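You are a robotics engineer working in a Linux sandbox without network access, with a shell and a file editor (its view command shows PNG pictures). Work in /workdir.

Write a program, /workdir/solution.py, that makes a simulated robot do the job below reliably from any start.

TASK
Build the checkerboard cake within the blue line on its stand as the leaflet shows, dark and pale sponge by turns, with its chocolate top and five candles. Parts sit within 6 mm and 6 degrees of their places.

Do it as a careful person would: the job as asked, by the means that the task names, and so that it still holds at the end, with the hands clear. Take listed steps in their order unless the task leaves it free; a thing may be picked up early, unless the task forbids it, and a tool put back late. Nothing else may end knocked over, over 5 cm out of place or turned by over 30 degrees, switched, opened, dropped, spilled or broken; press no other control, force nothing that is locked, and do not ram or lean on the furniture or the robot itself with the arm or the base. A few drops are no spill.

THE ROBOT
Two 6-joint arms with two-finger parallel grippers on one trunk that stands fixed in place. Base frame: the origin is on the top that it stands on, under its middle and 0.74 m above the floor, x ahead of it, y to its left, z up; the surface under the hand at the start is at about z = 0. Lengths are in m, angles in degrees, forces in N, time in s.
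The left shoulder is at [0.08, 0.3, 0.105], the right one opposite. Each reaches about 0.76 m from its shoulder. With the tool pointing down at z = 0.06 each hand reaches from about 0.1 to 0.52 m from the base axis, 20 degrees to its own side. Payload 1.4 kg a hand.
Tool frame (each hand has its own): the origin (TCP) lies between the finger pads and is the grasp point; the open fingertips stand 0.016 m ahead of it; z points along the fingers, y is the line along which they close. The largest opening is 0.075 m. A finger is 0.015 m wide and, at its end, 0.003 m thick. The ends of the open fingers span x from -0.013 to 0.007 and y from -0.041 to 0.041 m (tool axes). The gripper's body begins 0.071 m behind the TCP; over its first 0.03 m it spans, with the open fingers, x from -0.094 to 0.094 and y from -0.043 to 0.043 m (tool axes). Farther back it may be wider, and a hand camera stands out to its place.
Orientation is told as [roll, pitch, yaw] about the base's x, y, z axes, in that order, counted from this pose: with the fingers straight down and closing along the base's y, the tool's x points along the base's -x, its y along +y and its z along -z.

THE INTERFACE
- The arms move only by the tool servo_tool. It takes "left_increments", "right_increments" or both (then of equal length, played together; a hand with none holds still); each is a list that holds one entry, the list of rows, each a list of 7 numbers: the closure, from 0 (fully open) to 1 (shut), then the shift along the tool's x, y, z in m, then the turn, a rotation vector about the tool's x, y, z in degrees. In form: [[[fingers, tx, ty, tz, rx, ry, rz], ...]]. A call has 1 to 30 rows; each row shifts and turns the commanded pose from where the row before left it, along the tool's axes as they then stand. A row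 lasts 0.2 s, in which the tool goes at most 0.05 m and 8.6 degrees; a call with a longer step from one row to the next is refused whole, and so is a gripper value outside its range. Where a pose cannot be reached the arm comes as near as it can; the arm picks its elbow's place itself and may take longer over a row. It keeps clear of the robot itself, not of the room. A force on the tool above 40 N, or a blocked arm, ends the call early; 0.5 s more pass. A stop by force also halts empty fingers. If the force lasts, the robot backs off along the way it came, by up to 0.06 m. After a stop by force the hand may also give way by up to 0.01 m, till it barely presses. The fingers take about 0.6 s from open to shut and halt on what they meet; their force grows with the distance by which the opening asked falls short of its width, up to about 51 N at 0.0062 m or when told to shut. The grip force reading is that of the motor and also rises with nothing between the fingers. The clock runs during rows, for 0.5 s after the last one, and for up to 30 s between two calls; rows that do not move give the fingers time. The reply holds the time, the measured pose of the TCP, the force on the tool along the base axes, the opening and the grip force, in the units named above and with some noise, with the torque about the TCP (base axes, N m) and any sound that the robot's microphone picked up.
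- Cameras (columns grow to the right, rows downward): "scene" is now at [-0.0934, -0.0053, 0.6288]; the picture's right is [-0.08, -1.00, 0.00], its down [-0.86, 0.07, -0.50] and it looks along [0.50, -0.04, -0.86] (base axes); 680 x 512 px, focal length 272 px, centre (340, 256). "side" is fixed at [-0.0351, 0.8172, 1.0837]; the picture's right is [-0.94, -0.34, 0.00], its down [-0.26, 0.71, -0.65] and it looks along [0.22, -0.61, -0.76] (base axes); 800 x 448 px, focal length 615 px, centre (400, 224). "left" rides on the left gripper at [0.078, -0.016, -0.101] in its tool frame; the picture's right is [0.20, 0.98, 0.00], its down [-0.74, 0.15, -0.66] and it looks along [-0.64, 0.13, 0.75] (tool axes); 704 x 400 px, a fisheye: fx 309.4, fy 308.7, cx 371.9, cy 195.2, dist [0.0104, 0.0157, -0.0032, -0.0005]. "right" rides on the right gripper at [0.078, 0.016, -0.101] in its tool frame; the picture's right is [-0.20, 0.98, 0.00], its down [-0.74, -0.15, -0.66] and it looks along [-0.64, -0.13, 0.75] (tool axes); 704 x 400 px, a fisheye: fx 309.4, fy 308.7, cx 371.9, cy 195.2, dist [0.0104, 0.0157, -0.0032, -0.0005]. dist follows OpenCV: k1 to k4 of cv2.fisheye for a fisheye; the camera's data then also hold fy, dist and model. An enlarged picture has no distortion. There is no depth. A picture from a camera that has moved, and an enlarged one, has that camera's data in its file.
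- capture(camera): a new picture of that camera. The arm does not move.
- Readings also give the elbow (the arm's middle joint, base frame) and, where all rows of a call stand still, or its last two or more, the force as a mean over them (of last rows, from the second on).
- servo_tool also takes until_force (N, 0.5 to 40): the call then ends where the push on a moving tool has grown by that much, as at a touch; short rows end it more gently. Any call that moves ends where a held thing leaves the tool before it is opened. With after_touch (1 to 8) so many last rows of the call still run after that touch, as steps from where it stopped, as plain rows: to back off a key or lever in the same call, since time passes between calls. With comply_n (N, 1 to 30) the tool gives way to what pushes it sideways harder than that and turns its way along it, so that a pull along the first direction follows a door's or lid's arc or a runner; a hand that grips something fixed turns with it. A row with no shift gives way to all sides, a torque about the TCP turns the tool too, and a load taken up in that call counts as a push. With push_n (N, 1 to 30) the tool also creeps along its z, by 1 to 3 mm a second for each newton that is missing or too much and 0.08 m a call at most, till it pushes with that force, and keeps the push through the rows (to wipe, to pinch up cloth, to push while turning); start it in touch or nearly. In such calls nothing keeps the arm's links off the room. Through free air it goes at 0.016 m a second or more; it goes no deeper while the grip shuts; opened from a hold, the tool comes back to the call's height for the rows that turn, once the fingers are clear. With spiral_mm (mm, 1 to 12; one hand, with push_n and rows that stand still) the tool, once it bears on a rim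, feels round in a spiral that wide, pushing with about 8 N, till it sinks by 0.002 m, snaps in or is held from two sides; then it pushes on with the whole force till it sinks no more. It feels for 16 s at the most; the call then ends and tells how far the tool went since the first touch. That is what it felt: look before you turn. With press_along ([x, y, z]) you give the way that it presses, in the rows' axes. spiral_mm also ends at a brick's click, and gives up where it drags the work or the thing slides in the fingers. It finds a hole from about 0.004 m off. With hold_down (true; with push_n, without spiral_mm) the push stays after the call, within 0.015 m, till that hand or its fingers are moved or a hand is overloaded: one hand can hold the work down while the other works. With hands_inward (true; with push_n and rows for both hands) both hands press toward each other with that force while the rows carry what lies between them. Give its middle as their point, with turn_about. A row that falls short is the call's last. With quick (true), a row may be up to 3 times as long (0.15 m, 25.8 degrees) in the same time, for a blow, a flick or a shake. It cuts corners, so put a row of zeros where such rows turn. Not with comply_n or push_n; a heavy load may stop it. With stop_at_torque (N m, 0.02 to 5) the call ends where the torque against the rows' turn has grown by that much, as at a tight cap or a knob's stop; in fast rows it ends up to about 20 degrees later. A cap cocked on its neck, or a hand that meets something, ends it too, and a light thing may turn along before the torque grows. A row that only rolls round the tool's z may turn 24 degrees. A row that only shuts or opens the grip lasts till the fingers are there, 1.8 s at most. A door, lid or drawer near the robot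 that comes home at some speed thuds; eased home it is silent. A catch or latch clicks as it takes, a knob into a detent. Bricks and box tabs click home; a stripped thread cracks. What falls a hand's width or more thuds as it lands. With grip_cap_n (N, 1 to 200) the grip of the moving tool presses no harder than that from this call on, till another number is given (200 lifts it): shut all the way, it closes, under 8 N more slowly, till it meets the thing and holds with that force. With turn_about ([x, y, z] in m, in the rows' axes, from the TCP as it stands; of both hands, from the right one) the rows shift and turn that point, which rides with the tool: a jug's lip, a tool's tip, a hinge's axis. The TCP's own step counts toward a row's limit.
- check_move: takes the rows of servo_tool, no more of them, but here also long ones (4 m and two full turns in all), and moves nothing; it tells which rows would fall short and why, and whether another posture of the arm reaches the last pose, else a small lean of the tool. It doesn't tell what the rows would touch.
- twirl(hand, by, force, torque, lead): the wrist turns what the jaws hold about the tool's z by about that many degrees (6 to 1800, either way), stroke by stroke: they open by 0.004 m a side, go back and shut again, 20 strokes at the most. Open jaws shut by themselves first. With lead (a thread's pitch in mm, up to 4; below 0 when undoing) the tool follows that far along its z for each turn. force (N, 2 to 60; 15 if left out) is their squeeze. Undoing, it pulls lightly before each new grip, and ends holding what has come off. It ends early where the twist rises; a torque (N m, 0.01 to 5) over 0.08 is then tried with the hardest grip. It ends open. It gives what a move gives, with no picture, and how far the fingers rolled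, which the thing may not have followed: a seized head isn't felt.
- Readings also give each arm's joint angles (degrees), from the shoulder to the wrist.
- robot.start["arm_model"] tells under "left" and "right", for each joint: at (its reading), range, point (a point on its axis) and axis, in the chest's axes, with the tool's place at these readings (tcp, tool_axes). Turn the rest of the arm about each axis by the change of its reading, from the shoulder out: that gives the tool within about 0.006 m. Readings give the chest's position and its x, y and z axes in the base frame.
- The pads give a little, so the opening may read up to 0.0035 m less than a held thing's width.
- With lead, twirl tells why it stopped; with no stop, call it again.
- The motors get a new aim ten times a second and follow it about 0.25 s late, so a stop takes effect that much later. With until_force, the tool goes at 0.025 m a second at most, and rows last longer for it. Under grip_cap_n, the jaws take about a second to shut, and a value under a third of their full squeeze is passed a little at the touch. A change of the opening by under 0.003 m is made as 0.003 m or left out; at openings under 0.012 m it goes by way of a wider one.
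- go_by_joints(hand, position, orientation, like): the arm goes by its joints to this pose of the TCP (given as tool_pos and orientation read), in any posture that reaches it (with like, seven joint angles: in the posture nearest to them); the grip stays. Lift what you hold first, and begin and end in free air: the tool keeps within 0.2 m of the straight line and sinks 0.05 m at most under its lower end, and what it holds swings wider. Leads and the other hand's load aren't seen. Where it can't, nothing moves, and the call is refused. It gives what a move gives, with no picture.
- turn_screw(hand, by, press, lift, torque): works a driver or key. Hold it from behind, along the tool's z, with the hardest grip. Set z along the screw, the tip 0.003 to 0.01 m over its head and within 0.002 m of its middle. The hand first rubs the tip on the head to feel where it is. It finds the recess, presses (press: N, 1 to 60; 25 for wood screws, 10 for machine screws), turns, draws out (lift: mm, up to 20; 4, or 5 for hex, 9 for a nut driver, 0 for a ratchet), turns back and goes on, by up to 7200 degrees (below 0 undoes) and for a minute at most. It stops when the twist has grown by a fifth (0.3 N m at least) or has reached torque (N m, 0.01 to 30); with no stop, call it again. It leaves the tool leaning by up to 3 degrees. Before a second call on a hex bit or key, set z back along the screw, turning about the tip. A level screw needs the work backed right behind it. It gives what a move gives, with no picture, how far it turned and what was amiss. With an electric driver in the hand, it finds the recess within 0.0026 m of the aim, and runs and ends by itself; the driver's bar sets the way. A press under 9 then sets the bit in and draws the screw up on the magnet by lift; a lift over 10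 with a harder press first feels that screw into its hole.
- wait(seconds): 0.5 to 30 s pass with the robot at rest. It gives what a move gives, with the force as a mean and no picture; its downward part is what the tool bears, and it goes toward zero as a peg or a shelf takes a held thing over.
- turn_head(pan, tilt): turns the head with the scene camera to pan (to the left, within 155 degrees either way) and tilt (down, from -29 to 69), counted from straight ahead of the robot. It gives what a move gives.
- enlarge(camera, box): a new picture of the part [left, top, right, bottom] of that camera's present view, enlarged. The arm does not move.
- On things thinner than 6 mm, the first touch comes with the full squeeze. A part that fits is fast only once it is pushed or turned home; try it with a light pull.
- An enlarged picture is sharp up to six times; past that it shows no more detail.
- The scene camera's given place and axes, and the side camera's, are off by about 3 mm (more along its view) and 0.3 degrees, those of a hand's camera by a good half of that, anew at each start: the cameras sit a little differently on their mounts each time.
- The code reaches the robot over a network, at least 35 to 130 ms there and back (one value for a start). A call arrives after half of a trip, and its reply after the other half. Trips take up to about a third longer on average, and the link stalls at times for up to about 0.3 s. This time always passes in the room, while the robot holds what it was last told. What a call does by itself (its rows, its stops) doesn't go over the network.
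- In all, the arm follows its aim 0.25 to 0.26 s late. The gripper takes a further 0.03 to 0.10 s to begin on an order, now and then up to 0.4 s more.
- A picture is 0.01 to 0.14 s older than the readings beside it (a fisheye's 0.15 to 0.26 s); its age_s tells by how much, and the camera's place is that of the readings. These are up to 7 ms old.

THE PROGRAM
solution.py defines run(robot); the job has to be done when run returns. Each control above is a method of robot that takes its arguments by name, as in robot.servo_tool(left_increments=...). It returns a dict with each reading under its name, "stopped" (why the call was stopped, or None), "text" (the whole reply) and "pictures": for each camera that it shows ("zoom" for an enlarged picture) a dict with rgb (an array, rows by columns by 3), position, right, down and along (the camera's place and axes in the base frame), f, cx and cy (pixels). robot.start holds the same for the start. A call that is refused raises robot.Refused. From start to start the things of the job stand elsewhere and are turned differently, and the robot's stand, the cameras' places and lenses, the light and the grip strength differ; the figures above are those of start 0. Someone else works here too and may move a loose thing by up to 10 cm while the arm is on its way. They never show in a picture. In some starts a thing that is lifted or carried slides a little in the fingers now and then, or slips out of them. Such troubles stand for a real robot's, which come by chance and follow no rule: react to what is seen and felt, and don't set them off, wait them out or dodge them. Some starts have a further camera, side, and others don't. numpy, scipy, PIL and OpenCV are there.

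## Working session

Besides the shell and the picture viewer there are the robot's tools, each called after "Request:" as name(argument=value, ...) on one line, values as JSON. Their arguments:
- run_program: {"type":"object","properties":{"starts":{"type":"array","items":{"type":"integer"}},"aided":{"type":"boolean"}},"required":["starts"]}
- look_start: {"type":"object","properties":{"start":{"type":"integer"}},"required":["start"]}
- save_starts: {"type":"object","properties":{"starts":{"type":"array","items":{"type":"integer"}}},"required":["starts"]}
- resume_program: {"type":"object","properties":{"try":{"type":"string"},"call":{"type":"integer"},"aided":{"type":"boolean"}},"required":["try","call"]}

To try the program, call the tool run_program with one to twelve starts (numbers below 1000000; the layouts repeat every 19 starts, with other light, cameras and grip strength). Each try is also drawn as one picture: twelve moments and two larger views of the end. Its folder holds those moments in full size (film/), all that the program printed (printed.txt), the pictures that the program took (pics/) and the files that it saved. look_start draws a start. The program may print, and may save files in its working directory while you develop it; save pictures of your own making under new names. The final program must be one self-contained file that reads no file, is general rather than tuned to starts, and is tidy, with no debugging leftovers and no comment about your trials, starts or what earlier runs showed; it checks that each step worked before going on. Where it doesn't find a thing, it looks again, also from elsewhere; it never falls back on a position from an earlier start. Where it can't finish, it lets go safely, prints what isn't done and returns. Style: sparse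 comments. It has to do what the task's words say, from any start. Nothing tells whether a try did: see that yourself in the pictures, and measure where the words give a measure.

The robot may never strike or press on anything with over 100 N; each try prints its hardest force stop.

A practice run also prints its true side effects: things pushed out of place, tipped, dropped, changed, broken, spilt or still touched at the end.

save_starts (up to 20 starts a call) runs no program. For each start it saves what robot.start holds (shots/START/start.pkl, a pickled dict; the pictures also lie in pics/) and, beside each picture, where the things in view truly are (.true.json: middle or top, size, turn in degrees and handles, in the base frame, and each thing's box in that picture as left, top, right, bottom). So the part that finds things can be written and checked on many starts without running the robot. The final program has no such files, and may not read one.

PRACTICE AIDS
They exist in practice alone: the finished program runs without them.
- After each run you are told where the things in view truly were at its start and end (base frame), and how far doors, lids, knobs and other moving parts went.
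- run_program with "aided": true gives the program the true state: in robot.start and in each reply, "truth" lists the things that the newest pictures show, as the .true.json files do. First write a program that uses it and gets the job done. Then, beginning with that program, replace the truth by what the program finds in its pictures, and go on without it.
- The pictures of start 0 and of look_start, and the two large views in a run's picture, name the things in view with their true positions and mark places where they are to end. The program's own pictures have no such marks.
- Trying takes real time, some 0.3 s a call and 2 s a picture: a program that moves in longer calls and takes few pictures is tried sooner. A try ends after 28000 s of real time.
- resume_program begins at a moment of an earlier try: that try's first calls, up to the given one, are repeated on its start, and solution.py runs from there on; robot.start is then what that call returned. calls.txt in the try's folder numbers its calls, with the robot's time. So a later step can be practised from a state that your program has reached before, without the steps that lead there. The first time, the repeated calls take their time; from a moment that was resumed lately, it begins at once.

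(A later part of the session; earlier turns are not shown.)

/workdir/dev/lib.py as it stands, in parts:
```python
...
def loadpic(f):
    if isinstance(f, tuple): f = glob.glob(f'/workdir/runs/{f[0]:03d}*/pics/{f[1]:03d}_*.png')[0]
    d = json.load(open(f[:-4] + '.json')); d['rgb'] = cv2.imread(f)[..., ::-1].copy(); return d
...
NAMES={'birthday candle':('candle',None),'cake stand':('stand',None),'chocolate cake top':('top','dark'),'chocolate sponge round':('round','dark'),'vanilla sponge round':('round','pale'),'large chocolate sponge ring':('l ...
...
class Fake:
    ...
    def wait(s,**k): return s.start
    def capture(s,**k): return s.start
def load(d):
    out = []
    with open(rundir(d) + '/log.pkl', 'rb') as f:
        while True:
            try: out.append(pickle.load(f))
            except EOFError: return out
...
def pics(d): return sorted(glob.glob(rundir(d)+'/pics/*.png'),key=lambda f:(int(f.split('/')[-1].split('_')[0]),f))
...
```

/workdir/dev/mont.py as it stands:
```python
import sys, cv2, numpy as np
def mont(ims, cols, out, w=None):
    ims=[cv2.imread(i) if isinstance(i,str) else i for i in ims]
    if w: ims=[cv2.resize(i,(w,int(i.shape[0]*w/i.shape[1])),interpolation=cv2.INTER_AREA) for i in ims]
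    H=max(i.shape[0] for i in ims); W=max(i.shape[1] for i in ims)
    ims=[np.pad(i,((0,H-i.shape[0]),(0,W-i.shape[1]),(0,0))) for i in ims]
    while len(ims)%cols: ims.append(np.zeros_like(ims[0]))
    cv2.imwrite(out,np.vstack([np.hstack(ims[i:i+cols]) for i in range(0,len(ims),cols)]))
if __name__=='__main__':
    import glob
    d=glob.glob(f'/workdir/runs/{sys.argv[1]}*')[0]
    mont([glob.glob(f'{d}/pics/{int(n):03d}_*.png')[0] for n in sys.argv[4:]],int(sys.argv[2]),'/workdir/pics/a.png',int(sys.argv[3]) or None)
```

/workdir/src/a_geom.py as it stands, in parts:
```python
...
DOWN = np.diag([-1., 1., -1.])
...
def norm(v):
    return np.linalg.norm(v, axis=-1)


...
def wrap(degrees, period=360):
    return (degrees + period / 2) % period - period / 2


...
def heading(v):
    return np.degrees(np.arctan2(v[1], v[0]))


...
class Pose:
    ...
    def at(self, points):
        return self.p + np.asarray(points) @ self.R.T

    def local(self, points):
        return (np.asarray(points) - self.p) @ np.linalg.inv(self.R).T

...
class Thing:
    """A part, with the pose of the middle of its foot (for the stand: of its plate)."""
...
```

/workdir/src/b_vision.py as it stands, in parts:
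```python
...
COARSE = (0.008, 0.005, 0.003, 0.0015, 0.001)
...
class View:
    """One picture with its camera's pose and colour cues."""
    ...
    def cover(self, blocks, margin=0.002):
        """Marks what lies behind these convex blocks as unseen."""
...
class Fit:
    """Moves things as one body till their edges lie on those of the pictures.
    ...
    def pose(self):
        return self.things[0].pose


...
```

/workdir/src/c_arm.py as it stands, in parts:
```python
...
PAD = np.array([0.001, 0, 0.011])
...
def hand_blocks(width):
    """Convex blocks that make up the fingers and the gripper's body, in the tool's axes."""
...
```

```bash
cd /workdir; cat dev/hooks.py; cat dev/x_full.py; cat dev/lib.py
```

```text
import pickle, time
np.set_printoptions(precision=1, suppress=True, linewidth=200)
class Log:
    me = None
    def __init__(s, robot):
        s._r = robot; s.Refused = robot.Refused; s.start = robot.start; s.n = 0; s.pic = 0; s.truth = robot.start.get('truth'); Log.me = s
        s._f = open('log.pkl', 'wb'); s._t = open('notes.txt', 'w'); s._put('start', {}, robot.start); s.t0 = time.time()
    def _put(s, name, kw, r):
        q = {k: v for k, v in r.items() if k not in ('pictures', 'text')}
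        q['pictures'] = {c: {k: v for k, v in p.items() if k != 'rgb'} for c, p in r.get('pictures', {}).items()}
        s.pic += len(q['pictures']); s.last = {**getattr(s, '__dict__').get('last', {}), **r}
        if r.get('truth'): s.truth = r['truth']
        still = name == 'servo_tool' and not any(any(row[1:]) for k, v in kw.items() if 'incr' in k for row in v[0])
        if r.get('stopped') and not still or 'sound' in r.get('text', '').lower() or 'hear' in r.get('text', '').lower():
            q['text'] = r.get('text'); note('TEXT', r.get('stopped'), [l for l in r['text'].splitlines() if 'sound' in l.lower() or 'hear' in l.lower()])
        pickle.dump((s.n, name, kw, q), s._f); s._f.flush()
    def __getattr__(s, name):
        def call(**kw):
            s.n += 1
            r = getattr(s._r, name)(**kw)
            s._put(name, kw, r)
            return r
        return call
def note(*a):
    s = Log.me
    if s: print(f'c{s.n} p{s.pic}' + (f' [{time.time() - s.t0:.0f}s cpu {time.process_time():.0f}]' if a[0] in ('PLAN', 'END') else ''), *[round(float(x), 2) if isinstance(x, (float, np.floating)) else x for x in a], file=s._t, flush=True)
def keep(tag, **kw):
    s = Log.me
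    if s: pickle.dump((s.n, 'note:' + tag, dict(kw, pic=s.pic), {}), s._f); s._f.flush()
NAMES={'birthday candle':('candle',None),'cake stand':('stand',None),'chocolate cake top':('top','dark'),'chocolate sponge round':('round','dark'),'vanilla sponge round':('round','pale'),'large chocolate sponge ring':('large','dark'),'large vanilla sponge ring':('large','pale'),'small chocolate sponge ring':('small','dark'),'small vanilla sponge ring':('small','pale')}
def true_of(t):
    s = Log.me
    if not s or not s.truth: return None
    T = s.truth['things'] if isinstance(s.truth, dict) else s.truth
    T = [x for x in T if NAMES.get(x['name']) == (t.kind, t.tone)]
    mid = t.pose.at([0, 0, {'stand': -.02, 'top': .012, 'candle': .035}.get(t.kind, .013)])
    return (min(T, key=lambda x: norm(x['centre'] - mid)), mid) if T else None
def miss(t):
    r = true_of(t)
    return '' if r is None else f"| true {np.array(r[0]['centre']) * 1e3} t{r[0].get('tilt')} miss {(r[1] - r[0]['centre']) * 1e3}"
def true_rel(t, b):
    ref = b.cake[10] if t.kind == 'candle' else b.cake[-1] if t.kind in ('small', 'round') else b.stand
    if not true_of(t) or not true_of(ref): return ''
    if t.kind != 'candle':
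        return f"| true rel {(np.array(true_of(t)[0]['centre']) - true_of(ref)[0]['centre']) * 1e3 - [0, 0, (ref is b.stand) * (33 + 26 * ((len(b.cake) - 1) // 3) - (t.kind == 'top') * 1.5)]} t{true_of(t)[0]['tilt']}"
    top = true_of(b.cake[10])[0]; c = np.array(true_of(t)[0]['centre']) - [0, 0, .035]
    holes = np.array(top['centre']) + (HOLES * [1, 1, 0]) @ turn(UP * np.radians(wrap(top['yaw'] + 90, 72))).T + [0, 0, -.0118 + .005]
    return f'| true rel {(c - holes[norm(c - holes).argmin()]) * 1e3}'
import zlib
def pack(t): return (t.kind, t.tone, t.pose.p, t.pose.R)
def keep_fit(fit, views, things, others, shift, tilt, reaches, jaws, squash):
    if Log.me and len(reaches) < 7:
        keep('fit', views=[(v.number, v.gain, v.pose.p, v.pose.R, zlib.compress(v.free.tobytes(), 1)) for v in views], things=[pack(t) for t in things], others=[pack(t) for t in others], shift=shift, tilt=tilt, reaches=reaches, jaws=jaws and (jaws.p, jaws.R), squash=squash)
def freeze(b):
    def conv(o):
        if isinstance(o, Hold): return None
        if isinstance(o, (Pose, Thing, Arm)): return {'__c': type(o).__name__, **{k: conv(v) for k, v in vars(o).items() if k != 'robot'}}
        if isinstance(o, (list, tuple)): return type(o)(conv(v) for v in o)
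        if isinstance(o, dict): return {k: conv(v) for k, v in o.items() if k != 'rgb'}
        return o
    keep('state', state={k: conv(v) for k, v in vars(b).items() if k != 'robot'})
def thaw(state, robot):
    def conv(o):
        if isinstance(o, dict) and '__c' in o:
            x = object.__new__(globals()[o['__c']]); vars(x).update({k: conv(v) for k, v in o.items() if k != '__c'})
            if o['__c'] == 'Arm': x.robot = robot
            return x
        if isinstance(o, (list, tuple)): return type(o)(conv(v) for v in o)
        if isinstance(o, dict): return {k: conv(v) for k, v in o.items()}
        return o
    b = object.__new__(Baker); vars(b).update(conv(state)); b.robot = robot
    return b
def guarded(f):
    def run(robot):
        import traceback
        try: f(robot)
        except Exception as e:
            note('CRASH', traceback.format_exc()); print('CRASH', repr(e)[:150], traceback.extract_tb(e.__traceback__)[-1].lineno)
    return run
RESUME = None
def begin(robot):
    import base64
    b = thaw(pickle.loads(base64.b64decode(RESUME)), robot) if RESUME else Baker(robot)
    for a in b.arms: vars(a).setdefault('bias', np.zeros(3)); vars(a).setdefault('hold', None)
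    if 'home' not in vars(b): b.home = Pose([b.middle, b.stand.pose.p[1], PLATE_Z])
    vars(b).setdefault('tries', 0); vars(b).setdefault('stray', None)
    if b.stray: b.stray = min(b.loose, key=lambda t: norm(t.pose.p - b.stray.pose.p))
    return b
MOST, UNTIL = int('__MOST__'), int('__UNTIL__')
@guarded
def run(robot):
    robot = Log(robot)
    b = begin(robot); last = []
    for k in range(14):
        try:
            if k or not RESUME: b.take_stock()
            if b.done:
                print('finished', [round(float(b.offset(t)) * 1e3, 1) for t in b.cake[1:11]]); note('END'); return
            while not b.done:
                if len(b.cake) > UNTIL: print('until'); return
                freeze(b); b.add()
        except (Trouble, robot.Refused) as e:
            note('TROUBLE', e); print(len(b.cake) - 1, str(e)[:100])
            last.append((len(b.cake), str(e)))
            if last[-3:] == [last[-1]] * 3 or len(last) >= MOST: break
    print('gave up')
import glob, json, pickle, sys
exec("\n".join(open(f).read() for f in sorted(glob.glob("/workdir/src/[a-y]_*.py"))+["/workdir/dev/hooks.py"]))
np.set_printoptions(precision=2,suppress=True,linewidth=200)
from mont import mont
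def loadpic(f):
    if isinstance(f, tuple): f = glob.glob(f'/workdir/runs/{f[0]:03d}*/pics/{f[1]:03d}_*.png')[0]
    d = json.load(open(f[:-4] + '.json')); d['rgb'] = cv2.imread(f)[..., ::-1].copy(); return d
def draw(view, things, others=(), im=None, k=1):
    if im is None:
        im = view.rgb[..., ::-1].copy(); im[view.free == 0] = im[view.free == 0] // 2 + np.uint8([40, 0, 0])
        im = cv2.resize(im, None, fx=k, fy=k, interpolation=cv2.INTER_CUBIC)
    d = match(view, things, others, 0.001)
    uv = view.project(d[:, :3]); e = ((uv - d[:, 3:5]) * d[:, 5:7]).sum(1)
    for u, c, r in zip(uv, d[:, 7], e):
        cv2.circle(im, tuple(np.int32(np.round(((u + .5) * k - .5) * 16))), 14, (0, 255, 0) if c > .5 and abs(r) < 1 else (0, 0, 255), -1, cv2.LINE_AA, 4)
    return im
NAMES={'birthday candle':('candle',None),'cake stand':('stand',None),'chocolate cake top':('top','dark'),'chocolate sponge round':('round','dark'),'vanilla sponge round':('round','pale'),'large chocolate sponge ring':('large','dark'),'large vanilla sponge ring':('large','pale'),'small chocolate sponge ring':('small','dark'),'small vanilla sponge ring':('small','pale')}
def truth(s):
    th={}
    for f in glob.glob(f'/workdir/shots/{s}/pics/*.true.json'):
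        for t in json.load(open(f))['things']: th[(t['name'],tuple(t['centre']))]=t
    return list(th.values())
class Fake:
    Refused=Exception
    def __init__(s,n): s.start=pickle.load(open(f'/workdir/shots/{n%19}/start.pkl','rb'))
    def wait(s,**k): return s.start
    def capture(s,**k): return s.start
def load(d):
    out = []
    with open(rundir(d) + '/log.pkl', 'rb') as f:
        while True:
            try: out.append(pickle.load(f))
            except EOFError: return out
def rundir(d): return sorted(glob.glob(f'/workdir/runs/{d}') or glob.glob(f'/workdir/runs/{d}*'))[0]
def pics(d): return sorted(glob.glob(rundir(d)+'/pics/*.png'),key=lambda f:(int(f.split('/')[-1].split('_')[0]),f))
def states(run):
    return [(e[0], e[2]['state']) for e in load(run) if e[1] == 'note:state']
```

```bash
cd /workdir/dev; cat > t90.py <<'EOF'
from lib import *
np.set_printoptions(precision=1)
def things(r):
    T=r.get('truth'); 
    return (T['things'] if isinstance(T,dict) else T) if T else []
def tool(r,side):
    return Pose(r[side+'_tool_pos'],Rotation.from_euler('xyz',r[side+'_orientation'],True).as_matrix()@DOWN)
kind=sys.argv[1]
for d in sorted(sum((glob.glob(f'/workdir/runs/{k}*') for k in sys.argv[2:]),[])):
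    try: L=[e for e in load(d.split('/')[-1]) if not e[1].startswith('note')]
    except Exception as e: continue
    last={}
    for i,(n,name,kw,r) in enumerate(L):
        if name=='servo_tool' and (kw.get('grip_cap_n')==9. if kind=='large' else kw.get('grip_cap_n')==6.) and L[i-1][1]!='servo_tool':
            side='left' if 'left_increments' in kw else 'right'
            b=L[i-1][3]; j=next((j for j in range(i,len(L)) if L[j][1]=='capture'),None)
            if j is None: continue
            a=L[j][3]; tb=tool(L[i-2][3],side); ta=tool(L[j-1][3],side)
            def near(r,t):
                c=[x for x in things(r) if NAMES.get(x['name'],('',))[0]==kind]
                return min(c,key=lambda x:norm(np.array(x['centre'])-t.p)) if c else None
            xb,xa=near(b,tb),near(a,ta)
            if not xb or not xa: continue
            pb,pa=tb.local(xb['centre'])*1e3,ta.local(xa['centre'])*1e3
            ang=wrap(heading(tb.p-np.array(xb['centre']))-xb['yaw']) if kind=='large' else wrap(heading(tb.R[:,1])-xb['yaw'])
            print(d.split('/')[-1],n,side[0],xb['name'].split()[1][:4],np.round(np.array(xb['centre'])*1e3).astype(int),'y',round(pb[1]),'shift',pa-pb,'bodyang',round(ang),'axis',round(wrap(heading(tb.R[:,1])-xb['yaw'])),'w',round(L[j-1][3][side+'_width']*1e3,1),'F',L[j-1][3][side+'_grip_force'], '****' if abs(pa-pb)[1]>4 else '')
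EOF
python3 t90.py large 041 043 045
```

```text
041_start50 41 l choc [452 125  27] y 67 shift [-2.3 -2.9  1.2] bodyang -35 axis 144 w 19.4 F 5.0 
041_start50 166 l vani [296 260  27] y -63 shift [-0.6  1.3  1.6] bodyang -179 axis -180 w 20.1 F 5.8 
041_start50 372 l choc [454 290  27] y 62 shift [-0.6 -0.3  0.7] bodyang -13 axis 168 w 19.4 F 4.4 
041_start51 37 l choc [447 304  27] y -59 shift [-0.5  0.4  0.6] bodyang -165 axis -167 w 19.1 F 5.5 
041_start51 136 l vani [283 303  27] y 57 shift [-2.1 -0.1  1.1] bodyang -1 axis -179 w 20.5 F 5.3 
041_start51 247 l choc [446 139  27] y -62 shift [ 0.9 -0.2 -0.4] bodyang 171 axis 169 w 18.8 F 5.2 
041_start57 44 l choc [454 290  27] y -61 shift [-0.1  1.3  0.8] bodyang -167 axis -168 w 18.7 F 6.1 
041_start57 161 l vani [290 290  27] y 62 shift [-0.4 -0.6  0.8] bodyang -14 axis 168 w 18.7 F 6.5 
041_start57 256 l choc [452 125  27] y -60 shift [-1.   0.8  0.5] bodyang 170 axis 167 w 19.1 F 5.3 
041_start58 44 l choc [454 290  27] y -62 shift [-1.1  3.2  1.7] bodyang -167 axis -168 w 18.9 F 5.7 
041_start58 172 l vani [290 290  27] y 63 shift [-1.3 -1.4  2.2] bodyang -14 axis 168 w 18.9 F 4.6 
041_start58 289 l choc [452 125  27] y -60 shift [-0.9  0.8  0.9] bodyang 170 axis 168 w 18.9 F 6.0 
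043_start59 41 r choc [451 -35  27] y 54 shift [-2.8 -0.3  0.3] bodyang 26 axis -155 w 20.0 F 5.3 
043_start59 136 r vani [290 131  27] y 49 shift [1.6 1.7 5.6] bodyang 51 axis -131 w 20.6 F 7.9 
043_start59 239 r choc [454 130  27] y 51 shift [-0.2 -0.2 -0.5] bodyang 23 axis -155 w 20.3 F 5.2 
043_start60 44 l choc [451 137  27] y 66 shift [-4.3 -0.2  1.4] bodyang -25 axis 154 w 20.8 F 4.4 
043_start60 147 l vani [289 302  27] y -64 shift [-1.1  1.2  0.5] bodyang 179 axis 178 w 19.8 F 5.6 
043_start60 243 l choc [453 302  27] y -61 shift [-1.8  0.3  3.5] bodyang -170 axis -170 w 19.5 F 5.1 
043_start61 44 l choc [454 290  27] y -62 shift [-1.1  2.2  2.4] bodyang -167 axis -169 w 18.9 F 7.1 
043_start61 187 l vani [290 290  27] y 62 shift [-1.2  1.3  0.8] bodyang -13 axis 167 w 18.6 F 6.0 
043_start61 296 l choc [452 125  27] y -56 shift [-1.1  0.8  0.7] bodyang 169 axis 167 w 19.0 F 5.2 
043_start62 41 r choc [452 -75  27] y 64 shift [-4.1 -1.9  1.4] bodyang 24 axis -155 w 19.8 F 6.6 
043_start62 145 r vani [290  90  27] y 66 shift [-3.2  0.5  1.2] bodyang 47 axis -131 w 20.2 F 4.8 
043_start62 255 r choc [454  90  27] y 65 shift [ 1.  -0.3  0. ] bodyang 23 axis -155 w 20.9 F 5.0 
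043_start63 41 r choc [422 -71  27] y 56 shift [-2.5 -1.8  0.5] bodyang 24 axis -159 w 20.5 F 5.2 
043_start63 132 r vani [290  90  27] y 51 shift [-6.5 -0.4  2.5] bodyang 66 axis -123 w 20.1 F 5.9 
043_start63 221 r choc [454  90  27] y 52 shift [-0.9 -1.9 -0. ] bodyang 23 axis -159 w 20.5 F 5.3 
043_start64 41 r choc [452  75  27] y 64 shift [ 0.3 -2.4  1.9] bodyang 9 axis -169 w 19.0 F 5.7 
043_start64 139 r vani [290 240  27] y 65 shift [ 0.8 -2.1 -1.5] bodyang 42 axis -133 w 20.2 F 6.1 
043_start64 260 l choc [454 240  27] y -60 shift [-3.5  0.3  0.9] bodyang 180 axis 179 w 20.4 F 4.7 
043_start64 278 r choc [310 106  27] y 64 shift [-1.5 -1.1  0.9] bodyang 64 axis -112 w 19.6 F 7.8 
043_start65 41 r choc [450   4  27] y 58 shift [-2.4 -1.3  0.7] bodyang 24 axis -156 w 19.9 F 6.5 
043_start65 132 r vani [288 169  27] y 56 shift [-4.4 -0.3  2.3] bodyang 35 axis -144 w 19.9 F 5.6 
043_start65 237 l choc [452 169  27] y -64 shift [-6.5  2.   1.1] bodyang 170 axis 171 w 19.9 F 6.6 
043_start65 257 r choc [374  21  27] y 58 shift [-7.  -1.7  2. ] bodyang 56 axis -125 w 19.9 F 6.1 
043_start66 41 r choc [452  75  27] y 67 shift [-0.5 -1.   0.7] bodyang 21 axis -158 w 20.0 F 6.1 
043_start66 144 r vani [290 240  27] y 70 shift [ 2.4 -1.8  0.3] bodyang 42 axis -134 w 20.1 F 5.5 
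043_start66 262 l choc [454 240  27] y -60 shift [-3.  1.  2.] bodyang 180 axis -177 w 19.8 F 6.2 
043_start66 280 r choc [450  99  27] y 69 shift [-0.2 -2.9 -0.2] bodyang 41 axis -137 w 20.0 F 6.5 
043_start67 37 l choc [452 125  27] y 65 shift [ 0.1 -1.2  0.2] bodyang -35 axis 143 w 19.2 F 5.4 
043_start67 155 l vani [290 290  27] y 62 shift [-0.7 -0.4  1. ] bodyang -13 axis 167 w 19.2 F 4.1 
043_start67 264 l choc [454 290  27] y -62 shift [-0.9  1.2  1.4] bodyang -167 axis -169 w 19.2 F 4.0 
043_start68 41 l choc [452 125  27] y 57 shift [-0.6 -1.2  0.5] bodyang -38 axis 143 w 19.2 F 4.4 
043_start68 190 l vani [290 290  27] y 57 shift [-0.2 -0.6  0.3] bodyang -1 axis 179 w 19.8 F 6.0 
043_start68 404 l choc [454 290  27] y -62 shift [0.2 3.4 1.2] bodyang -166 axis -169 w 19.0 F 4.7 
043_start71 41 r choc [452 -25  27] y 63 shift [-2.9 -0.3  0.6] bodyang 23 axis -156 w 19.9 F 5.8 
043_start71 145 r vani [290 140  27] y 68 shift [-4.5 -0.8  2.1] bodyang 35 axis -143 w 20.1 F 4.9 
043_start71 259 r choc [454 140  27] y 66 shift [ 1.1 -0.6 -0.1] bodyang 23 axis -156 w 19.9 F 5.9 
043_start72 41 r choc [452 -75  27] y 62 shift [-1.9 -0.3  0.8] bodyang 21 axis -156 w 19.8 F 7.5 
043_start72 149 r vani [290  90  27] y 63 shift [-3.3 -1.3  1.4] bodyang 45 axis -133 w 20.0 F 4.9 
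043_start72 240 r choc [454  90  27] y 63 shift [ 1.3 -0.4  0.5] bodyang 20 axis -156 w 20.3 F 5.7 
045_start103 41 r choc [450   4  27] y 57 shift [-3.3  0.1  0.1] bodyang 24 axis -156 w 19.7 F 5.7 
045_start103 124 r vani [288 169  27] y 55 shift [-5.5  0.   2.2] bodyang 36 axis -144 w 19.7 F 6.9 
045_start103 257 l choc [452 169  27] y -64 shift [-5.6  2.5  2.5] bodyang 170 axis 171 w 19.6 F 7.3 
045_start103 275 r choc [370  23  27] y 57 shift [-6.2 -0.2  2.8] bodyang 57 axis -124 w 19.7 F 6.3 
045_start112 41 r choc [452 -75  27] y 66 shift [-5.5 -3.   1.4] bodyang 12 axis -164 w 19.9 F 5.7 
045_start112 139 r vani [290  90  27] y 69 shift [-1.8 -1.3  0.5] bodyang 45 axis -128 w 20.2 F 4.8 
045_start112 230 r choc [454  90  27] y 69 shift [-0.1 -2.3  1.2] bodyang 24 axis -152 w 19.9 F 6.1 
045_start113 37 l choc [445 144  27] y 61 shift [-2.8 -1.1  1.4] bodyang -36 axis 141 w 18.9 F 7.4 
045_start113 143 l vani [281 307  27] y -63 shift [-0.6  0.9  0.9] bodyang -180 axis 177 w 20.3 F 5.1 
045_start113 321 l choc [445 309  27] y -61 shift [-2.   0.3  1.3] bodyang -169 axis -171 w 19.2 F 4.7 
045_start114 44 l choc [454 290  27] y -60 shift [-0.5  1.2  0.9] bodyang -167 axis -168 w 19.0 F 5.3 
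045_start114 152 l vani [290 290  27] y 61 shift [ 0.1 -0.7  0.5] bodyang -16 axis 168 w 18.7 F 6.4 
045_start114 271 l choc [452 125  27] y -61 shift [-0.9  1.2  0.8] bodyang 170 axis 168 w 19.0 F 5.3 
045_start115 44 l choc [454 290  27] y -61 shift [-0.6  1.5  1.3] bodyang -167 axis -168 w 18.7 F 7.3 
045_start115 161 l vani [359 252  27] y -62 shift [-1.   1.5  0.7] bodyang 180 axis 179 w 19.7 F 6.5 
045_start115 284 l choc [452 125  27] y -61 shift [0.  2.4 1. ] bodyang 170 axis 167 w 18.7 F 5.6 
045_start116 41 r choc [451 -35  27] y 55 shift [-3.4  0.4  0.7] bodyang 26 axis -155 w 20.2 F 5.2 
045_start116 138 r vani [290 131  27] y 50 shift [-2.2 -0.1  0.9] bodyang 52 axis -132 w 19.8 F 5.8 
045_start116 234 r choc [454 130  27] y 49 shift [ 0.3  1.7 -0.7] bodyang 22 axis -155 w 20.2 F 5.2 
045_start117 44 l choc [451 137  27] y 67 shift [-2.9 -2.   1.5] bodyang -25 axis 155 w 20.2 F 6.2 
045_start117 153 l vani [289 302  27] y -64 shift [-0.8  1.7  1.5] bodyang -180 axis 179 w 20.0 F 5.8 
045_start117 301 l choc [453 302  27] y -62 shift [0.6 0.9 0.5] bodyang -167 axis -169 w 18.7 F 7.7 
045_start118 44 l choc [454 290  27] y -61 shift [-0.6  0.9  1.6] bodyang -167 axis -169 w 18.8 F 5.4 
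045_start118 153 l vani [290 290  27] y 65 shift [-1.5 -0.7  0.5] bodyang -13 axis 166 w 18.6 F 6.1 
045_start118 263 l choc [452 125  27] y -58 shift [-1.   1.1  1.1] bodyang 168 axis 166 w 19.1 F 5.6 
045_start119 41 r choc [452 -75  27] y 64 shift [-3.2 -1.2  0.5] bodyang 23 axis -155 w 20.4 F 4.7 
045_start119 131 r vani [290  90  27] y 66 shift [-2.8  1.   0.6] bodyang 46 axis -131 w 20.4 F 4.3 
045_start119 217 r choc [454  90  27] y 65 shift [ 0.6 -0.6  0.1] bodyang 23 axis -156 w 20.2 F 5.5 
045_start120 41 r choc [452 -75  27] y 56 shift [-2.8 -1.8  0.9] bodyang 25 axis -158 w 19.8 F 6.7 
045_start120 168 r vani [290  90  27] y 50 shift [-6.9  0.   2.4] bodyang 67 axis -122 w 20.6 F 4.2 
045_start120 274 r choc [454  90  27] y 51 shift [-0.3 -0.9 -0. ] bodyang 23 axis -159 w 20.2 F 5.6 
045_start121 41 r choc [452  75  27] y 65 shift [-0.3 -2.   1.1] bodyang 21 axis -156 w 20.2 F 4.9 
045_start121 144 r vani [290 240  27] y 66 shift [ 1.7 -2.7  1.4] bodyang 43 axis -132 w 20.0 F 6.4 
045_start121 266 l choc [454 240  27] y -61 shift [-2.8  2.4  1. ] bodyang -180 axis 179 w 19.8 F 6.5 
045_start121 286 r choc [306  95  27] y 64 shift [ -2.1 -13.2  -0.1] bodyang 67 axis -112 w 20.2 F 5.0 ****
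045_start121 330 r choc [ 419 -127  119] y 61 shift [ -3.4 -14.1   0.4] bodyang 73 axis -109 w 18.9 F 6.0 ****
045_start121 382 r choc [ 417 -127  119] y 62 shift [ -3.1 -12.4   0.7] bodyang 73 axis -107 w 19.0 F 5.3 ****
045_start122 41 r choc [450   4  27] y 58 shift [-2.  -0.4  0.4] bodyang 23 axis -156 w 20.2 F 5.2 
045_start122 126 r vani [288 169  27] y 56 shift [-1.8 -1.4  0.7] bodyang 48 axis -132 w 20.3 F 4.8 
045_start122 229 l choc [452 169  27] y -63 shift [-5.1  1.   2.3] bodyang 171 axis 171 w 19.8 F 5.8 
045_start122 247 r choc [373  23  27] y 57 shift [-4.8  0.2  3.1] bodyang 55 axis -125 w 19.8 F 5.5 
```

```bash
cd /workdir/dev; python3 t90.py top 03 04 | cut -c1-150; python3 t90.py large 02 03 040 042 | awk '{for(i=1;i<=NF;i++) if($i=="axis") a=$(i+1); if (a<0) a+=180; if (a>50 && a<130 || $NF=="****") print}'
```

```text
034_start23 353 r cake [ 442 -400   26] y -3 shift [0.8 3.6 1.3] bodyang 169 axis 169 w 33.0 F 3.5 
034_start25 327 r cake [ 442 -600   26] y 8 shift [ 0.2 -1.2 -0.1] bodyang 142 axis 142 w 32.6 F 3.4 
034_start26 362 r cake [ 442 -450   26] y -1 shift [ 0.5 -0.3  1.2] bodyang 155 axis 155 w 31.1 F 5.4 
034_start27 353 r cake [ 439 -521   25] y 2 shift [1.3 1.4 3.4] bodyang 144 axis 144 w 35.3 F 1.9 
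034_start27 390 r cake [ 413 -189  144] y -1 shift [ 0.7 -0.3  3.9] bodyang 120 axis 120 w 34.2 F 1.9 
034_start28 327 r cake [ 442 -450   26] y -3 shift [ 0.3 -1.1  2.3] bodyang 154 axis 154 w 33.8 F 1.7 
034_start28 349 r cake [ 462 -288   26] y 1 shift [ 1.1 -1.3  1.3] bodyang 142 axis 142 w 33.3 F 3.1 
034_start30 341 r cake [ 442 -400   26] y 3 shift [ 1.4 -1.1  2.2] bodyang 169 axis 169 w 33.4 F 2.1 
034_start37 389 r cake [ 440 -381   26] y 3 shift [ 0.  -0.6  0.4] bodyang 172 axis 172 w 33.8 F 2.1 
034_start41 370 r cake [ 441 -388   26] y -2 shift [ 0.9 -1.2  1.6] bodyang 166 axis 166 w 34.2 F 2.0 
038_start19 397 r cake [ 442 -400   26] y 4 shift [0.5 2.4 0.8] bodyang 166 axis 166 w 33.2 F 2.5 
038_start20 445 r cake [ 442 -400   26] y -1 shift [1.1 1.1 1.7] bodyang 169 axis 169 w 33.5 F 2.4 
038_start21 300 r cake [ 440 -560   26] y 7 shift [0.7 1.4 1.5] bodyang 145 axis 145 w 33.8 F 2.0 
038_start24 295 r cake [ 442 -600   25] y -4 shift [-0.8 -2.4  0.6] bodyang 145 axis 145 w 32.7 F 3.2 
038_start24 338 r cake [ 420 -273  144] y 1 shift [ 0.3 -0.5  0.3] bodyang 108 axis 108 w 31.5 F 4.3 
038_start29 378 r cake [ 442 -400   26] y 5 shift [ 0.4 -0.6  0. ] bodyang 157 axis 157 w 32.2 F 4.0 
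038_start31 373 r cake [ 442 -400   26] y 2 shift [ 0.4 -1.2  1.3] bodyang 169 axis 169 w 31.4 F 4.5 
038_start32 434 r cake [ 439 -386   26] y 0 shift [0.2 1.3 0.7] bodyang 166 axis 166 w 31.0 F 6.0 
038_start33 337 r cake [ 442 -550   25] y -4 shift [ 1.2 -2.6  2.1] bodyang 144 axis 144 w 33.7 F 2.7 
038_start34 314 r cake [ 442 -600   26] y -1 shift [ 1.3 -0.7  1.7] bodyang 144 axis 144 w 33.3 F 2.4 
038_start35 358 r cake [ 442 -600   25] y 13 shift [ 0.6 -2.8  1.4] bodyang 145 axis 145 w 33.1 F 2.6 
038_start35 397 r cake [ 419 -272  144] y -1 shift [0.3 0.2 0.9] bodyang 121 axis 121 w 34.1 F 2.9 
038_start36 326 r cake [ 442 -600   26] y -2 shift [ 0.3 -3.7  0.8] bodyang 136 axis 136 w 32.9 F 2.7 
041_start50 476 r cake [ 442 -400   26] y 2 shift [ 0.2 -0.7  0.5] bodyang 170 axis 170 w 30.8 F 5.5 
041_start51 355 r cake [ 439 -386   26] y 3 shift [ 1.9 -1.5  3. ] bodyang 166 axis 166 w 33.7 F 2.3 
041_start57 356 r cake [ 442 -400   26] y 5 shift [ 0.6 -0.4  1. ] bodyang 166 axis 166 w 34.0 F 2.0 
041_start58 377 r cake [ 442 -400   26] y -1 shift [ 1.1 -0.6  0.2] bodyang 169 axis 169 w 31.5 F 4.3 
043_start59 338 r cake [ 440 -560   25] y 6 shift [ 0.   0.7 -0.1] bodyang 144 axis 144 w 31.3 F 5.6 
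043_start60 345 r cake [ 441 -388   26] y -3 shift [0.7 0.5 1. ] bodyang 166 axis 166 w 32.2 F 3.9 
043_start61 425 r cake [ 442 -400   26] y -2 shift [ 1.1 -1.   0.6] bodyang 169 axis 169 w 32.2 F 3.4 
043_start62 358 r cake [ 442 -600   26] y -4 shift [ 0.  -1.4  0.3] bodyang 145 axis 145 w 32.8 F 3.5 
043_start63 315 r cake [ 442 -600   26] y 9 shift [ 0.4 -2.1  0.8] bodyang 142 axis 142 w 32.3 F 3.4 
043_start64 392 r cake [ 442 -450   26] y 0 shift [ 0.2 -2.7  0.6] bodyang 155 axis 155 w 32.3 F 3.7 
043_start65 348 r cake [ 439 -521   26] y 1 shift [0.5 0.1 1.2] bodyang 144 axis 144 w 31.1 F 6.4 
043_start66 383 r cake [ 442 -450   26] y -3 shift [0.8 2.5 1.8] bodyang 154 axis 154 w 31.4 F 6.4 
043_start66 429 r cake [ 415 -117  144] y 6 shift [ 0.7 -0.3  1.7] bodyang 130 axis 130 w 32.2 F 3.7 
043_start67 357 r cake [ 442 -400   26] y 5 shift [-0.1 -1.5  1.3] bodyang 157 axis 157 w 31.9 F 3.5 
043_start68 496 r cake [ 442 -400   26] y 3 shift [ 0.3 -0.8  0.6] bodyang 169 axis 169 w 32.3 F 3.8 
043_start71 360 r cake [ 442 -550   26] y -2 shift [1.1 1.7 0.4] bodyang 144 axis 144 w 32.1 F 4.1 
043_start71 401 r cake [ 415 -217  144] y 3 shift [0.6 4.7 0.8] bodyang 120 axis 120 w 31.0 F 5.5 ****
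043_start71 445 r cake [ 417 -215  144] y 3 shift [0.2 0.1 0.7] bodyang 120 axis 120 w 32.1 F 4.1 
043_start72 336 r cake [ 442 -600   26] y -1 shift [ 0.2 -0.5  0.6] bodyang 144 axis 144 w 32.2 F 4.2 
045_start103 366 r cake [ 439 -521   26] y 1 shift [ 0.6 -1.4  1.1] bodyang 143 axis 143 w 31.3 F 5.4 
045_start112 322 r cake [ 442 -600   26] y -2 shift [0.6 0.2 0.1] bodyang 136 axis 136 w 31.9 F 4.1 
045_start113 445 r cake [ 440 -381   26] y 3 shift [ 0.5 -0.5  1. ] bodyang 172 axis 172 w 31.3 F 4.2 
045_start114 355 r cake [ 442 -400   26] y 5 shift [-0.1 -0.4  0.9] bodyang 166 axis 166 w 32.0 F 4.1 
045_start115 378 r cake [ 442 -400   26] y -3 shift [ 0.2 -0.2  0.7] bodyang 169 axis 169 w 32.3 F 4.0 
045_start116 327 r cake [ 440 -560   25] y 7 shift [-0.3  2.2 -0. ] bodyang 145 axis 145 w 31.4 F 6.1 
045_start116 369 r cake [ 414 -227  144] y -2 shift [-0.7 -0.1  0.4] bodyang 121 axis 121 w 32.0 F 5.2 
045_start117 394 r cake [ 441 -388   26] y -2 shift [ 0.9 -0.6  0.3] bodyang 166 axis 166 w 31.9 F 4.0 
045_start117 421 r cake [ 456 -326   26] y -1 shift [ 0.8 -1.2  1. ] bodyang 166 axis 166 w 32.3 F 3.5 
045_start118 356 r cake [ 442 -400   26] y -3 shift [ 0.8 -0.8  0.6] bodyang 169 axis 169 w 31.9 F 4.1 
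045_start119 310 r cake [ 442 -600   26] y -3 shift [-0.3 -1.7  1. ] bodyang 145 axis 145 w 31.6 F 5.5 
045_start120 366 r cake [ 442 -600   26] y 9 shift [0.2 1.  0.4] bodyang 142 axis 142 w 32.4 F 4.5 
045_start120 405 r cake [ 415 -267  144] y 1 shift [ 0.9 -2.2  0.2] bodyang 117 axis 117 w 32.5 F 3.6 
045_start122 338 r cake [ 439 -521   25] y 2 shift [-0.4 -3.  -0.1] bodyang 144 axis 144 w 32.1 F 3.8 
026_start8 332 r choc [281   9  27] y -64 shift [-6.5  0.3  2.1] bodyang -86 axis -85 w 20.5 F 5.2 
027_start11 136 l vani [290 290  27] y -61 shift [0.6 4.7 0. ] bodyang -165 axis -169 w 18.9 F 5.6 ****
027_start17 105 r vani [290  90  27] y 69 shift [-2.  -1.3  0.5] bodyang 45 axis -128 w 19.5 F 6.9 
027_start2 38 r choc [451 -35  27] y 58 shift [-7.9 -4.7  2.2] bodyang 29 axis -156 w 19.8 F 5.1 ****
027_start7 223 r choc [290  82  27] y 63 shift [-5.7 -2.   1.2] bodyang 80 axis -99 w 20.0 F 6.3 
027_start8 256 r choc [286  14  27] y 57 shift [-6.3 -1.1  1.5] bodyang 65 axis -118 w 20.1 F 6.1 
029_start17 141 r vani [290  90  27] y 69 shift [-3.  -2.3  1.6] bodyang 47 axis -128 w 20.0 F 4.6 
034_start25 120 r vani [290  90  27] y 50 shift [-4.8  0.3  2.2] bodyang 66 axis -122 w 21.0 F 4.0 
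034_start26 264 r choc [309 103  27] y 64 shift [-4.8 -2.5  2.2] bodyang 76 axis -101 w 19.9 F 5.4 
034_start27 243 r choc [372  19  27] y 57 shift [-8.1 -0.9  1.7] bodyang 58 axis -124 w 19.8 F 6.7 
038_start21 123 r vani [290 131  27] y 52 shift [-3.8  0.9  1.6] bodyang 65 axis -119 w 19.9 F 5.9 
038_start36 148 r vani [290  90  27] y 70 shift [-2.6 -2.5  1.4] bodyang 46 axis -128 w 19.8 F 5.5 
```

```bash
cd /workdir; sed -n 245,300p runs/046_start140/calls.txt | cut -c1-260; ls runs/046_start140/pics | sed -n 200,260p | tr '\n' ' '
```

```text
245 473.6 s servo_tool
246 473.7 s capture
247 477.2 s servo_tool
248 480.0 s servo_tool
249 480.1 s capture
250 483.3 s servo_tool
251 484.7 s servo_tool
252 487.0 s servo_tool
253 487.3 s capture
254 491.2 s servo_tool
255 491.4 s capture
256 495.6 s servo_tool
257 497.3 s servo_tool
258 499.1 s servo_tool
259 503.5 s servo_tool
260 510.1 s servo_tool
261 511.1 s turn_head
262 511.2 s enlarge
263 511.5 s capture
264 514.6 s servo_tool
265 514.7 s capture
266 518.2 s servo_tool
267 521.1 s servo_tool
268 521.1 s capture
269 524.6 s servo_tool
270 526.0 s servo_tool
271 527.8 s servo_tool
272 527.9 s capture
273 533.7 s servo_tool
274 533.8 s capture
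275 536.9 s servo_tool
276 539.8 s servo_tool
277 542.6 s servo_tool
278 545.4 s servo_tool
279 545.5 s capture
280 546.7 s turn_head
281 546.8 s enlarge
282 549.8 s servo_tool
283 552.6 s servo_tool
284 555.4 s servo_tool
285 558.2 s servo_tool
286 558.3 s capture
287 561.6 s servo_tool
288 561.7 s capture
289 563.2 s servo_tool
290 565.0 s servo_tool
291 566.9 s servo_tool
292 567.0 s capture
293 571.1 s servo_tool
294 572.3 s turn_head
295 572.4 s enlarge
296 573.8 s turn_head
297 573.9 s enlarge
298 575.3 s turn_head
299 575.4 s enlarge
300 578.2 s turn_head
304_right.png 306_right.json 306_right.png 309_right.json 309_right.png 314_right.json 314_right.png 316_right.json 316_right.png 321_right.json 321_right.png 323_zoom.json 323_zoom.png 329_right.json 329_right.png 331_right.json 331_right.png 335_right.json 335_right.png 338_zoom.json 338_zoom.png 340_zoom.json 340_zoom.png 342_zoom.json 342_zoom.png 344_zoom.json 344_zoom.png 346_zoom.json 346_zoom.png 350_zoom.json 350_zoom.png 354_zoom.json 354_zoom.png 355_right.json 355_right.png 358_right.json 358_right.png 361_right.json 361_right.png 366_right.json 366_right.png 368_right.json 368_right.png 373_right.json 373_right.png 375_zoom.json 375_zoom.png 378_right.json 378_right.png 380_right.json 380_right.png 385_right.json 385_right.png 388_zoom.json 388_zoom.png 390_zoom.json 390_zoom.png 392_zoom.json 392_zoom.png 394_zoom.json 394_zoom.png 
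```

```bash
cd /workdir; cp solution.py bak/solution_046.py; cat > solution.py <<'EOF'
import numpy as np
W = 0.0235
def show(robot, tag, r):
    c = robot.capture(camera='right')
    T = c['truth']['things'] if isinstance(c['truth'], dict) else c['truth']
    print(tag, r.get('right_width'), r.get('right_grip_force'), r.get('right_tool_pos'),
          [np.round(np.array(t['centre']) * 1e3, 1).tolist() for t in T if t['name'].startswith('large')])
def run(robot):
    show(robot, 'held', robot.wait(seconds=0.5))
    for w in (W, W, 0.033, 0.033):
        show(robot, w, robot.servo_tool(right_increments=[[[1 - w / 0.0755, 0, 0, 0, 0, 0, 0]] * 4]))
EOF
```

```text
(no output)
```

Request:
resume_program(try="045_start121", call=302, aided=true)

```text
start 121: the program ran to its end; ended at 572 s after 10 calls; force stops 0; side effects: none; picture: runs/047_start121/film.png
truly, at the start (base frame, m): cake stand middle [0.417, -0.12, 0.034], turned -90.0 degrees; chocolate sponge round middle [0.312, -0.28, 0.027], turned -90.0 degrees; small vanilla sponge ring middle [0.19, -0.498, 0.023], turned 175.0 degrees; large chocolate sponge ring middle [0.454, 0.24, 0.027], turned -90.0 degrees; vanilla sponge round middle [0.39, -0.287, 0.027], turned 170.0 degrees; small chocolate sponge ring middle [0.19, -0.362, 0.022], turned 140.0 degrees; large vanilla sponge ring middle [0.29, 0.24, 0.027], turned -90.0 degrees; chocolate sponge round middle [0.477, -0.306, 0.027], turned 2.0 degrees; small vanilla sponge ring middle [0.292, 0.08, 0.027], turned -90.0 degrees; large chocolate sponge ring middle [0.452, 0.075, 0.027], turned -90.0 degrees; chocolate cake top middle [0.442, -0.45, 0.026], turned -90.0 degrees; birthday candle middle [0.244, -0.04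, 0.054], turned -90.0 degrees; birthday candle middle [0.244, -0.085, 0.054], turned -90.0 degrees; birthday candle middle [0.244, -0.13, 0.054], turned -90.0 degrees; birthday candle middle [0.244, -0.175, 0.054], turned -90.0 degrees; birthday candle middle [0.244, -0.22, 0.054], turned -90.0 degrees
truly, at the end (base frame, m): cake stand middle [0.417, -0.12, 0.034], turned -90.0 degrees; chocolate sponge round middle [0.419, -0.119, 0.067], turned -43.0 degrees; small vanilla sponge ring middle [0.19, -0.498, 0.023], turned 175.0 degrees; large chocolate sponge ring middle [0.418, -0.124, 0.119], turned -150.0 degrees; vanilla sponge round middle [0.417, -0.12, 0.093], turned -155.0 degrees; small chocolate sponge ring middle [0.416, -0.119, 0.093], turned -134.0 degrees; large vanilla sponge ring middle [0.416, -0.12, 0.093], turned -125.0 degrees; chocolate sponge round middle [0.477, -0.306, 0.027], turned 2.0 degrees; small vanilla sponge ring middle [0.418, -0.12, 0.067], turned -124.0 degrees; large chocolate sponge ring middle [0.417, -0.12, 0.067], turned -102.0 degrees; chocolate cake top middle [0.442, -0.45, 0.026], turned -90.0 degrees; birthday candle middle [0.244, -0.04, 0.054], turned -90.0 degrees; birthday candle middle [0.244, -0.085, 0.054], turned -90.0 degrees; birthday candle middle [0.244, -0.13, 0.054], turned -90.0 degrees; birthday candle middle [0.244, -0.175, 0.054], turned -90.0 degrees; birthday candle middle [0.244, -0.22, 0.054], turned -90.0 degrees
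held 0.0192 6.0 [0.4276, -0.1811, 0.1226] [[420.0, -135.0, 120.0], [416.0, -120.0, 93.0], [417.0, -120.0, 67.0]]
0.0235 0.0235 1.2 [0.4277, -0.1813, 0.1226] [[418.0, -124.0, 119.0], [416.0, -120.0, 93.0], [417.0, -120.0, 67.0]]
0.0235 0.0233 0.3 [0.4277, -0.1813, 0.1226] [[418.0, -125.0, 119.0], [416.0, -120.0, 93.0], [417.0, -120.0, 67.0]]
0.033 0.0324 0.1 [0.428, -0.1805, 0.1229] [[418.0, -124.0, 119.0], [416.0, -120.0, 93.0], [417.0, -120.0, 67.0]]
0.033 0.0324 0.2 [0.428, -0.1805, 0.1229] [[418.0, -124.0, 119.0], [416.0, -120.0, 93.0], [417.0, -120.0, 67.0]]
```

```bash
cd /workdir/dev; ls ../runs/047_start121/pics | tail -14; python3 - <<'EOF'
from lib import *
fs=[f for f in pics('047_start121') if 'right' in f][-5:]
print(fs)
mont([fs[0],fs[1],fs[2],fs[4]],2,'/workdir/pics/a.png',None)
EOF
```

```text
345_right.json
345_right.png
348_right.json
348_right.png
350_right.json
350_right.png
352_right.json
352_right.png
354_right.json
354_right.png
356_right.json
356_right.png
['/workdir/runs/047_start121/pics/348_right.png', '/workdir/runs/047_start121/pics/350_right.png', '/workdir/runs/047_start121/pics/352_right.png', '/workdir/runs/047_start121/pics/354_right.png', '/workdir/runs/047_start121/pics/356_right.png']
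```

View /workdir/pics/a.png

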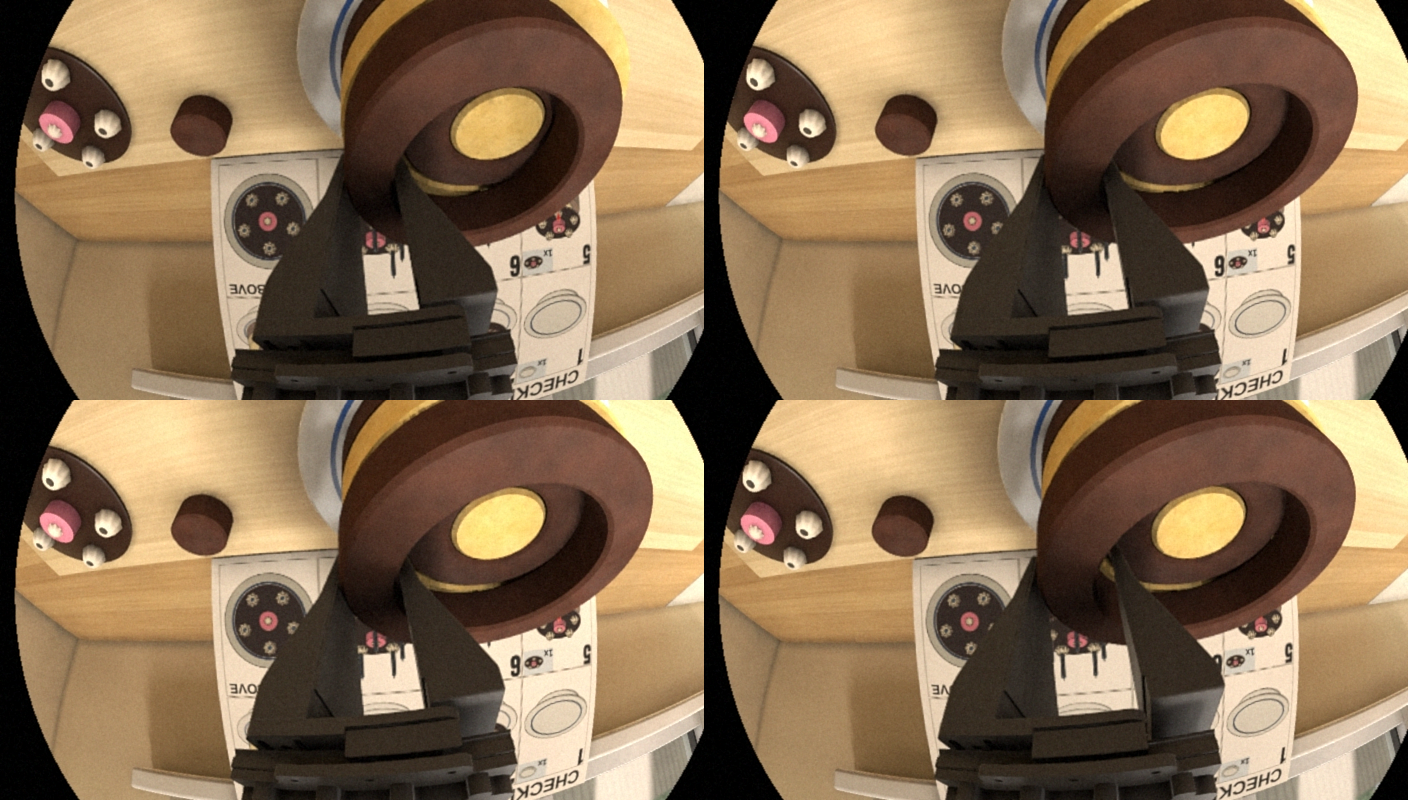

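```bash
cd /workdir/dev; python3 - <<'EOF'
from lib import *
fs=[f for f in pics('047_start121') if 'right' in f][-5:]
ims=[cv2.resize(cv2.convertScaleAbs(cv2.imread(f)[110:290,290:470],alpha=2.2),None,fx=2.6,fy=2.6,interpolation=cv2.INTER_CUBIC) for f in (fs[0],fs[2],fs[4])]
cv2.imwrite('/workdir/pics/a.png',np.hstack(ims))
L=load('045_start121')
fits=[e for e in L if e[1]=='note:fit' and e[0]==302]
F=fits[0][2]; print(F['things'],F['jaws'],F['squash'])
n,gain,p,R,free=F['views'][0]
jaws=Pose(*F['jaws']); th=lambda t:Thing(t[0],t[1],Pose(t[2],t[3]))
for k,f in enumerate(fs):
    v=View(loadpic(f),gain,Pose(p,R)); v.cover([jaws.at(b) for b in hand_blocks([.0192,.0235,.0233,.033,.033][k])])
    for sq in (0.82,1.0):
        fit=Fit([v],[th(F['things'][0])],[th(t) for t in F['others']],0.004,4,COARSE,jaws,sq)
        fit=Fit([v],fit.things,[th(t) for t in F['others']],0.004,4,COARSE,jaws,fit.squash)
        print(k,round(fit.quality,2),int(fit.count),jaws.local(fit.pose.p)*1e3,round(fit.squash,3),fit.pose.p*1e3, 'pad r',norm(fit.pose.local(jaws.at(PAD))[:2])*1e3)
EOF
```

```text
[('large', 'dark', array([ 0.42, -0.12,  0.11]), array([[ 0.5 ,  0.87, -0.  ],
       [-0.87,  0.5 ,  0.01],
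       [ 0.01, -0.  ,  1.  ]]))] (array([ 0.43, -0.18,  0.13]), array([[-0.94, -0.2 ,  0.27],
       [-0.19,  0.98,  0.07],
       [-0.27,  0.01, -0.96]])) 0.8211184502719854
0 0.86 68 [ 2.23 59.74 18.68] 0.798 [ 416.22 -122.    109.07] pad r 59.81258196671231
0 0.83 53 [ 0.53 59.16 21.7 ] 0.831 [ 418.74 -122.03  106.62] pad r 59.42209724743327
1 0.77 67 [ 1.06 59.29 21.75] 0.975 [ 418.24 -122.01  106.43] pad r 59.553923127681145
1 0.78 67 [ 1.   59.27 21.87] 0.977 [ 418.33 -122.01  106.33] pad r 59.53797030427996
2 0.81 63 [ 1.25 58.44 21.72] 0.977 [ 418.22 -122.88  106.39] pad r 58.69012747966348
2 0.84 61 [ 1.39 58.47 21.38] 0.973 [ 417.99 -122.9   106.68] pad r 58.70889627303011
3 0.91 73 [ 2.11 56.37 20.98] 0.978 [ 417.64 -125.12  106.83] pad r 56.630733794136646
3 0.89 70 [ 1.72 56.24 21.74] 0.988 [ 418.23 -125.12  106.21] pad r 56.558466815575144
4 0.89 69 [ 2.04 56.35 21.17] 0.98 [ 417.76 -125.11  106.68] pad r 56.61381114676649
4 0.88 68 [ 1.73 56.25 21.78] 0.988 [ 418.23 -125.11  106.17] pad r 56.560565426902684
```

View /workdir/pics/a.png

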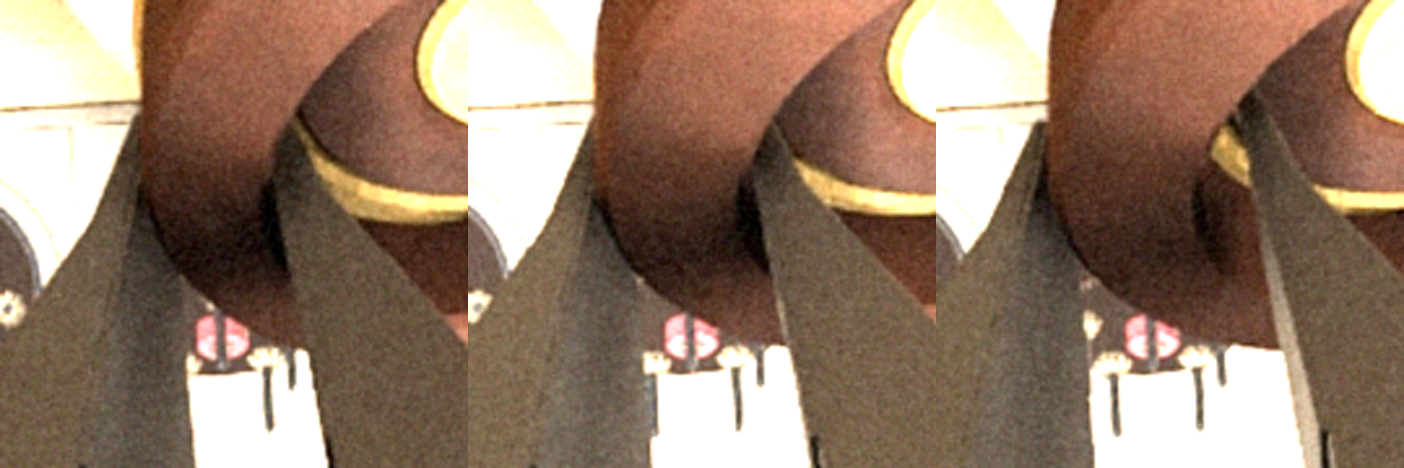

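```bash
cd /workdir; sed -i 's/for w in (W, W, 0.033, 0.033):/for w in (0.0255, 0.0255, 0.033, 0.0235, 0.033, 0.0245, 0.033):/' solution.py
```

```text
(no output)
```

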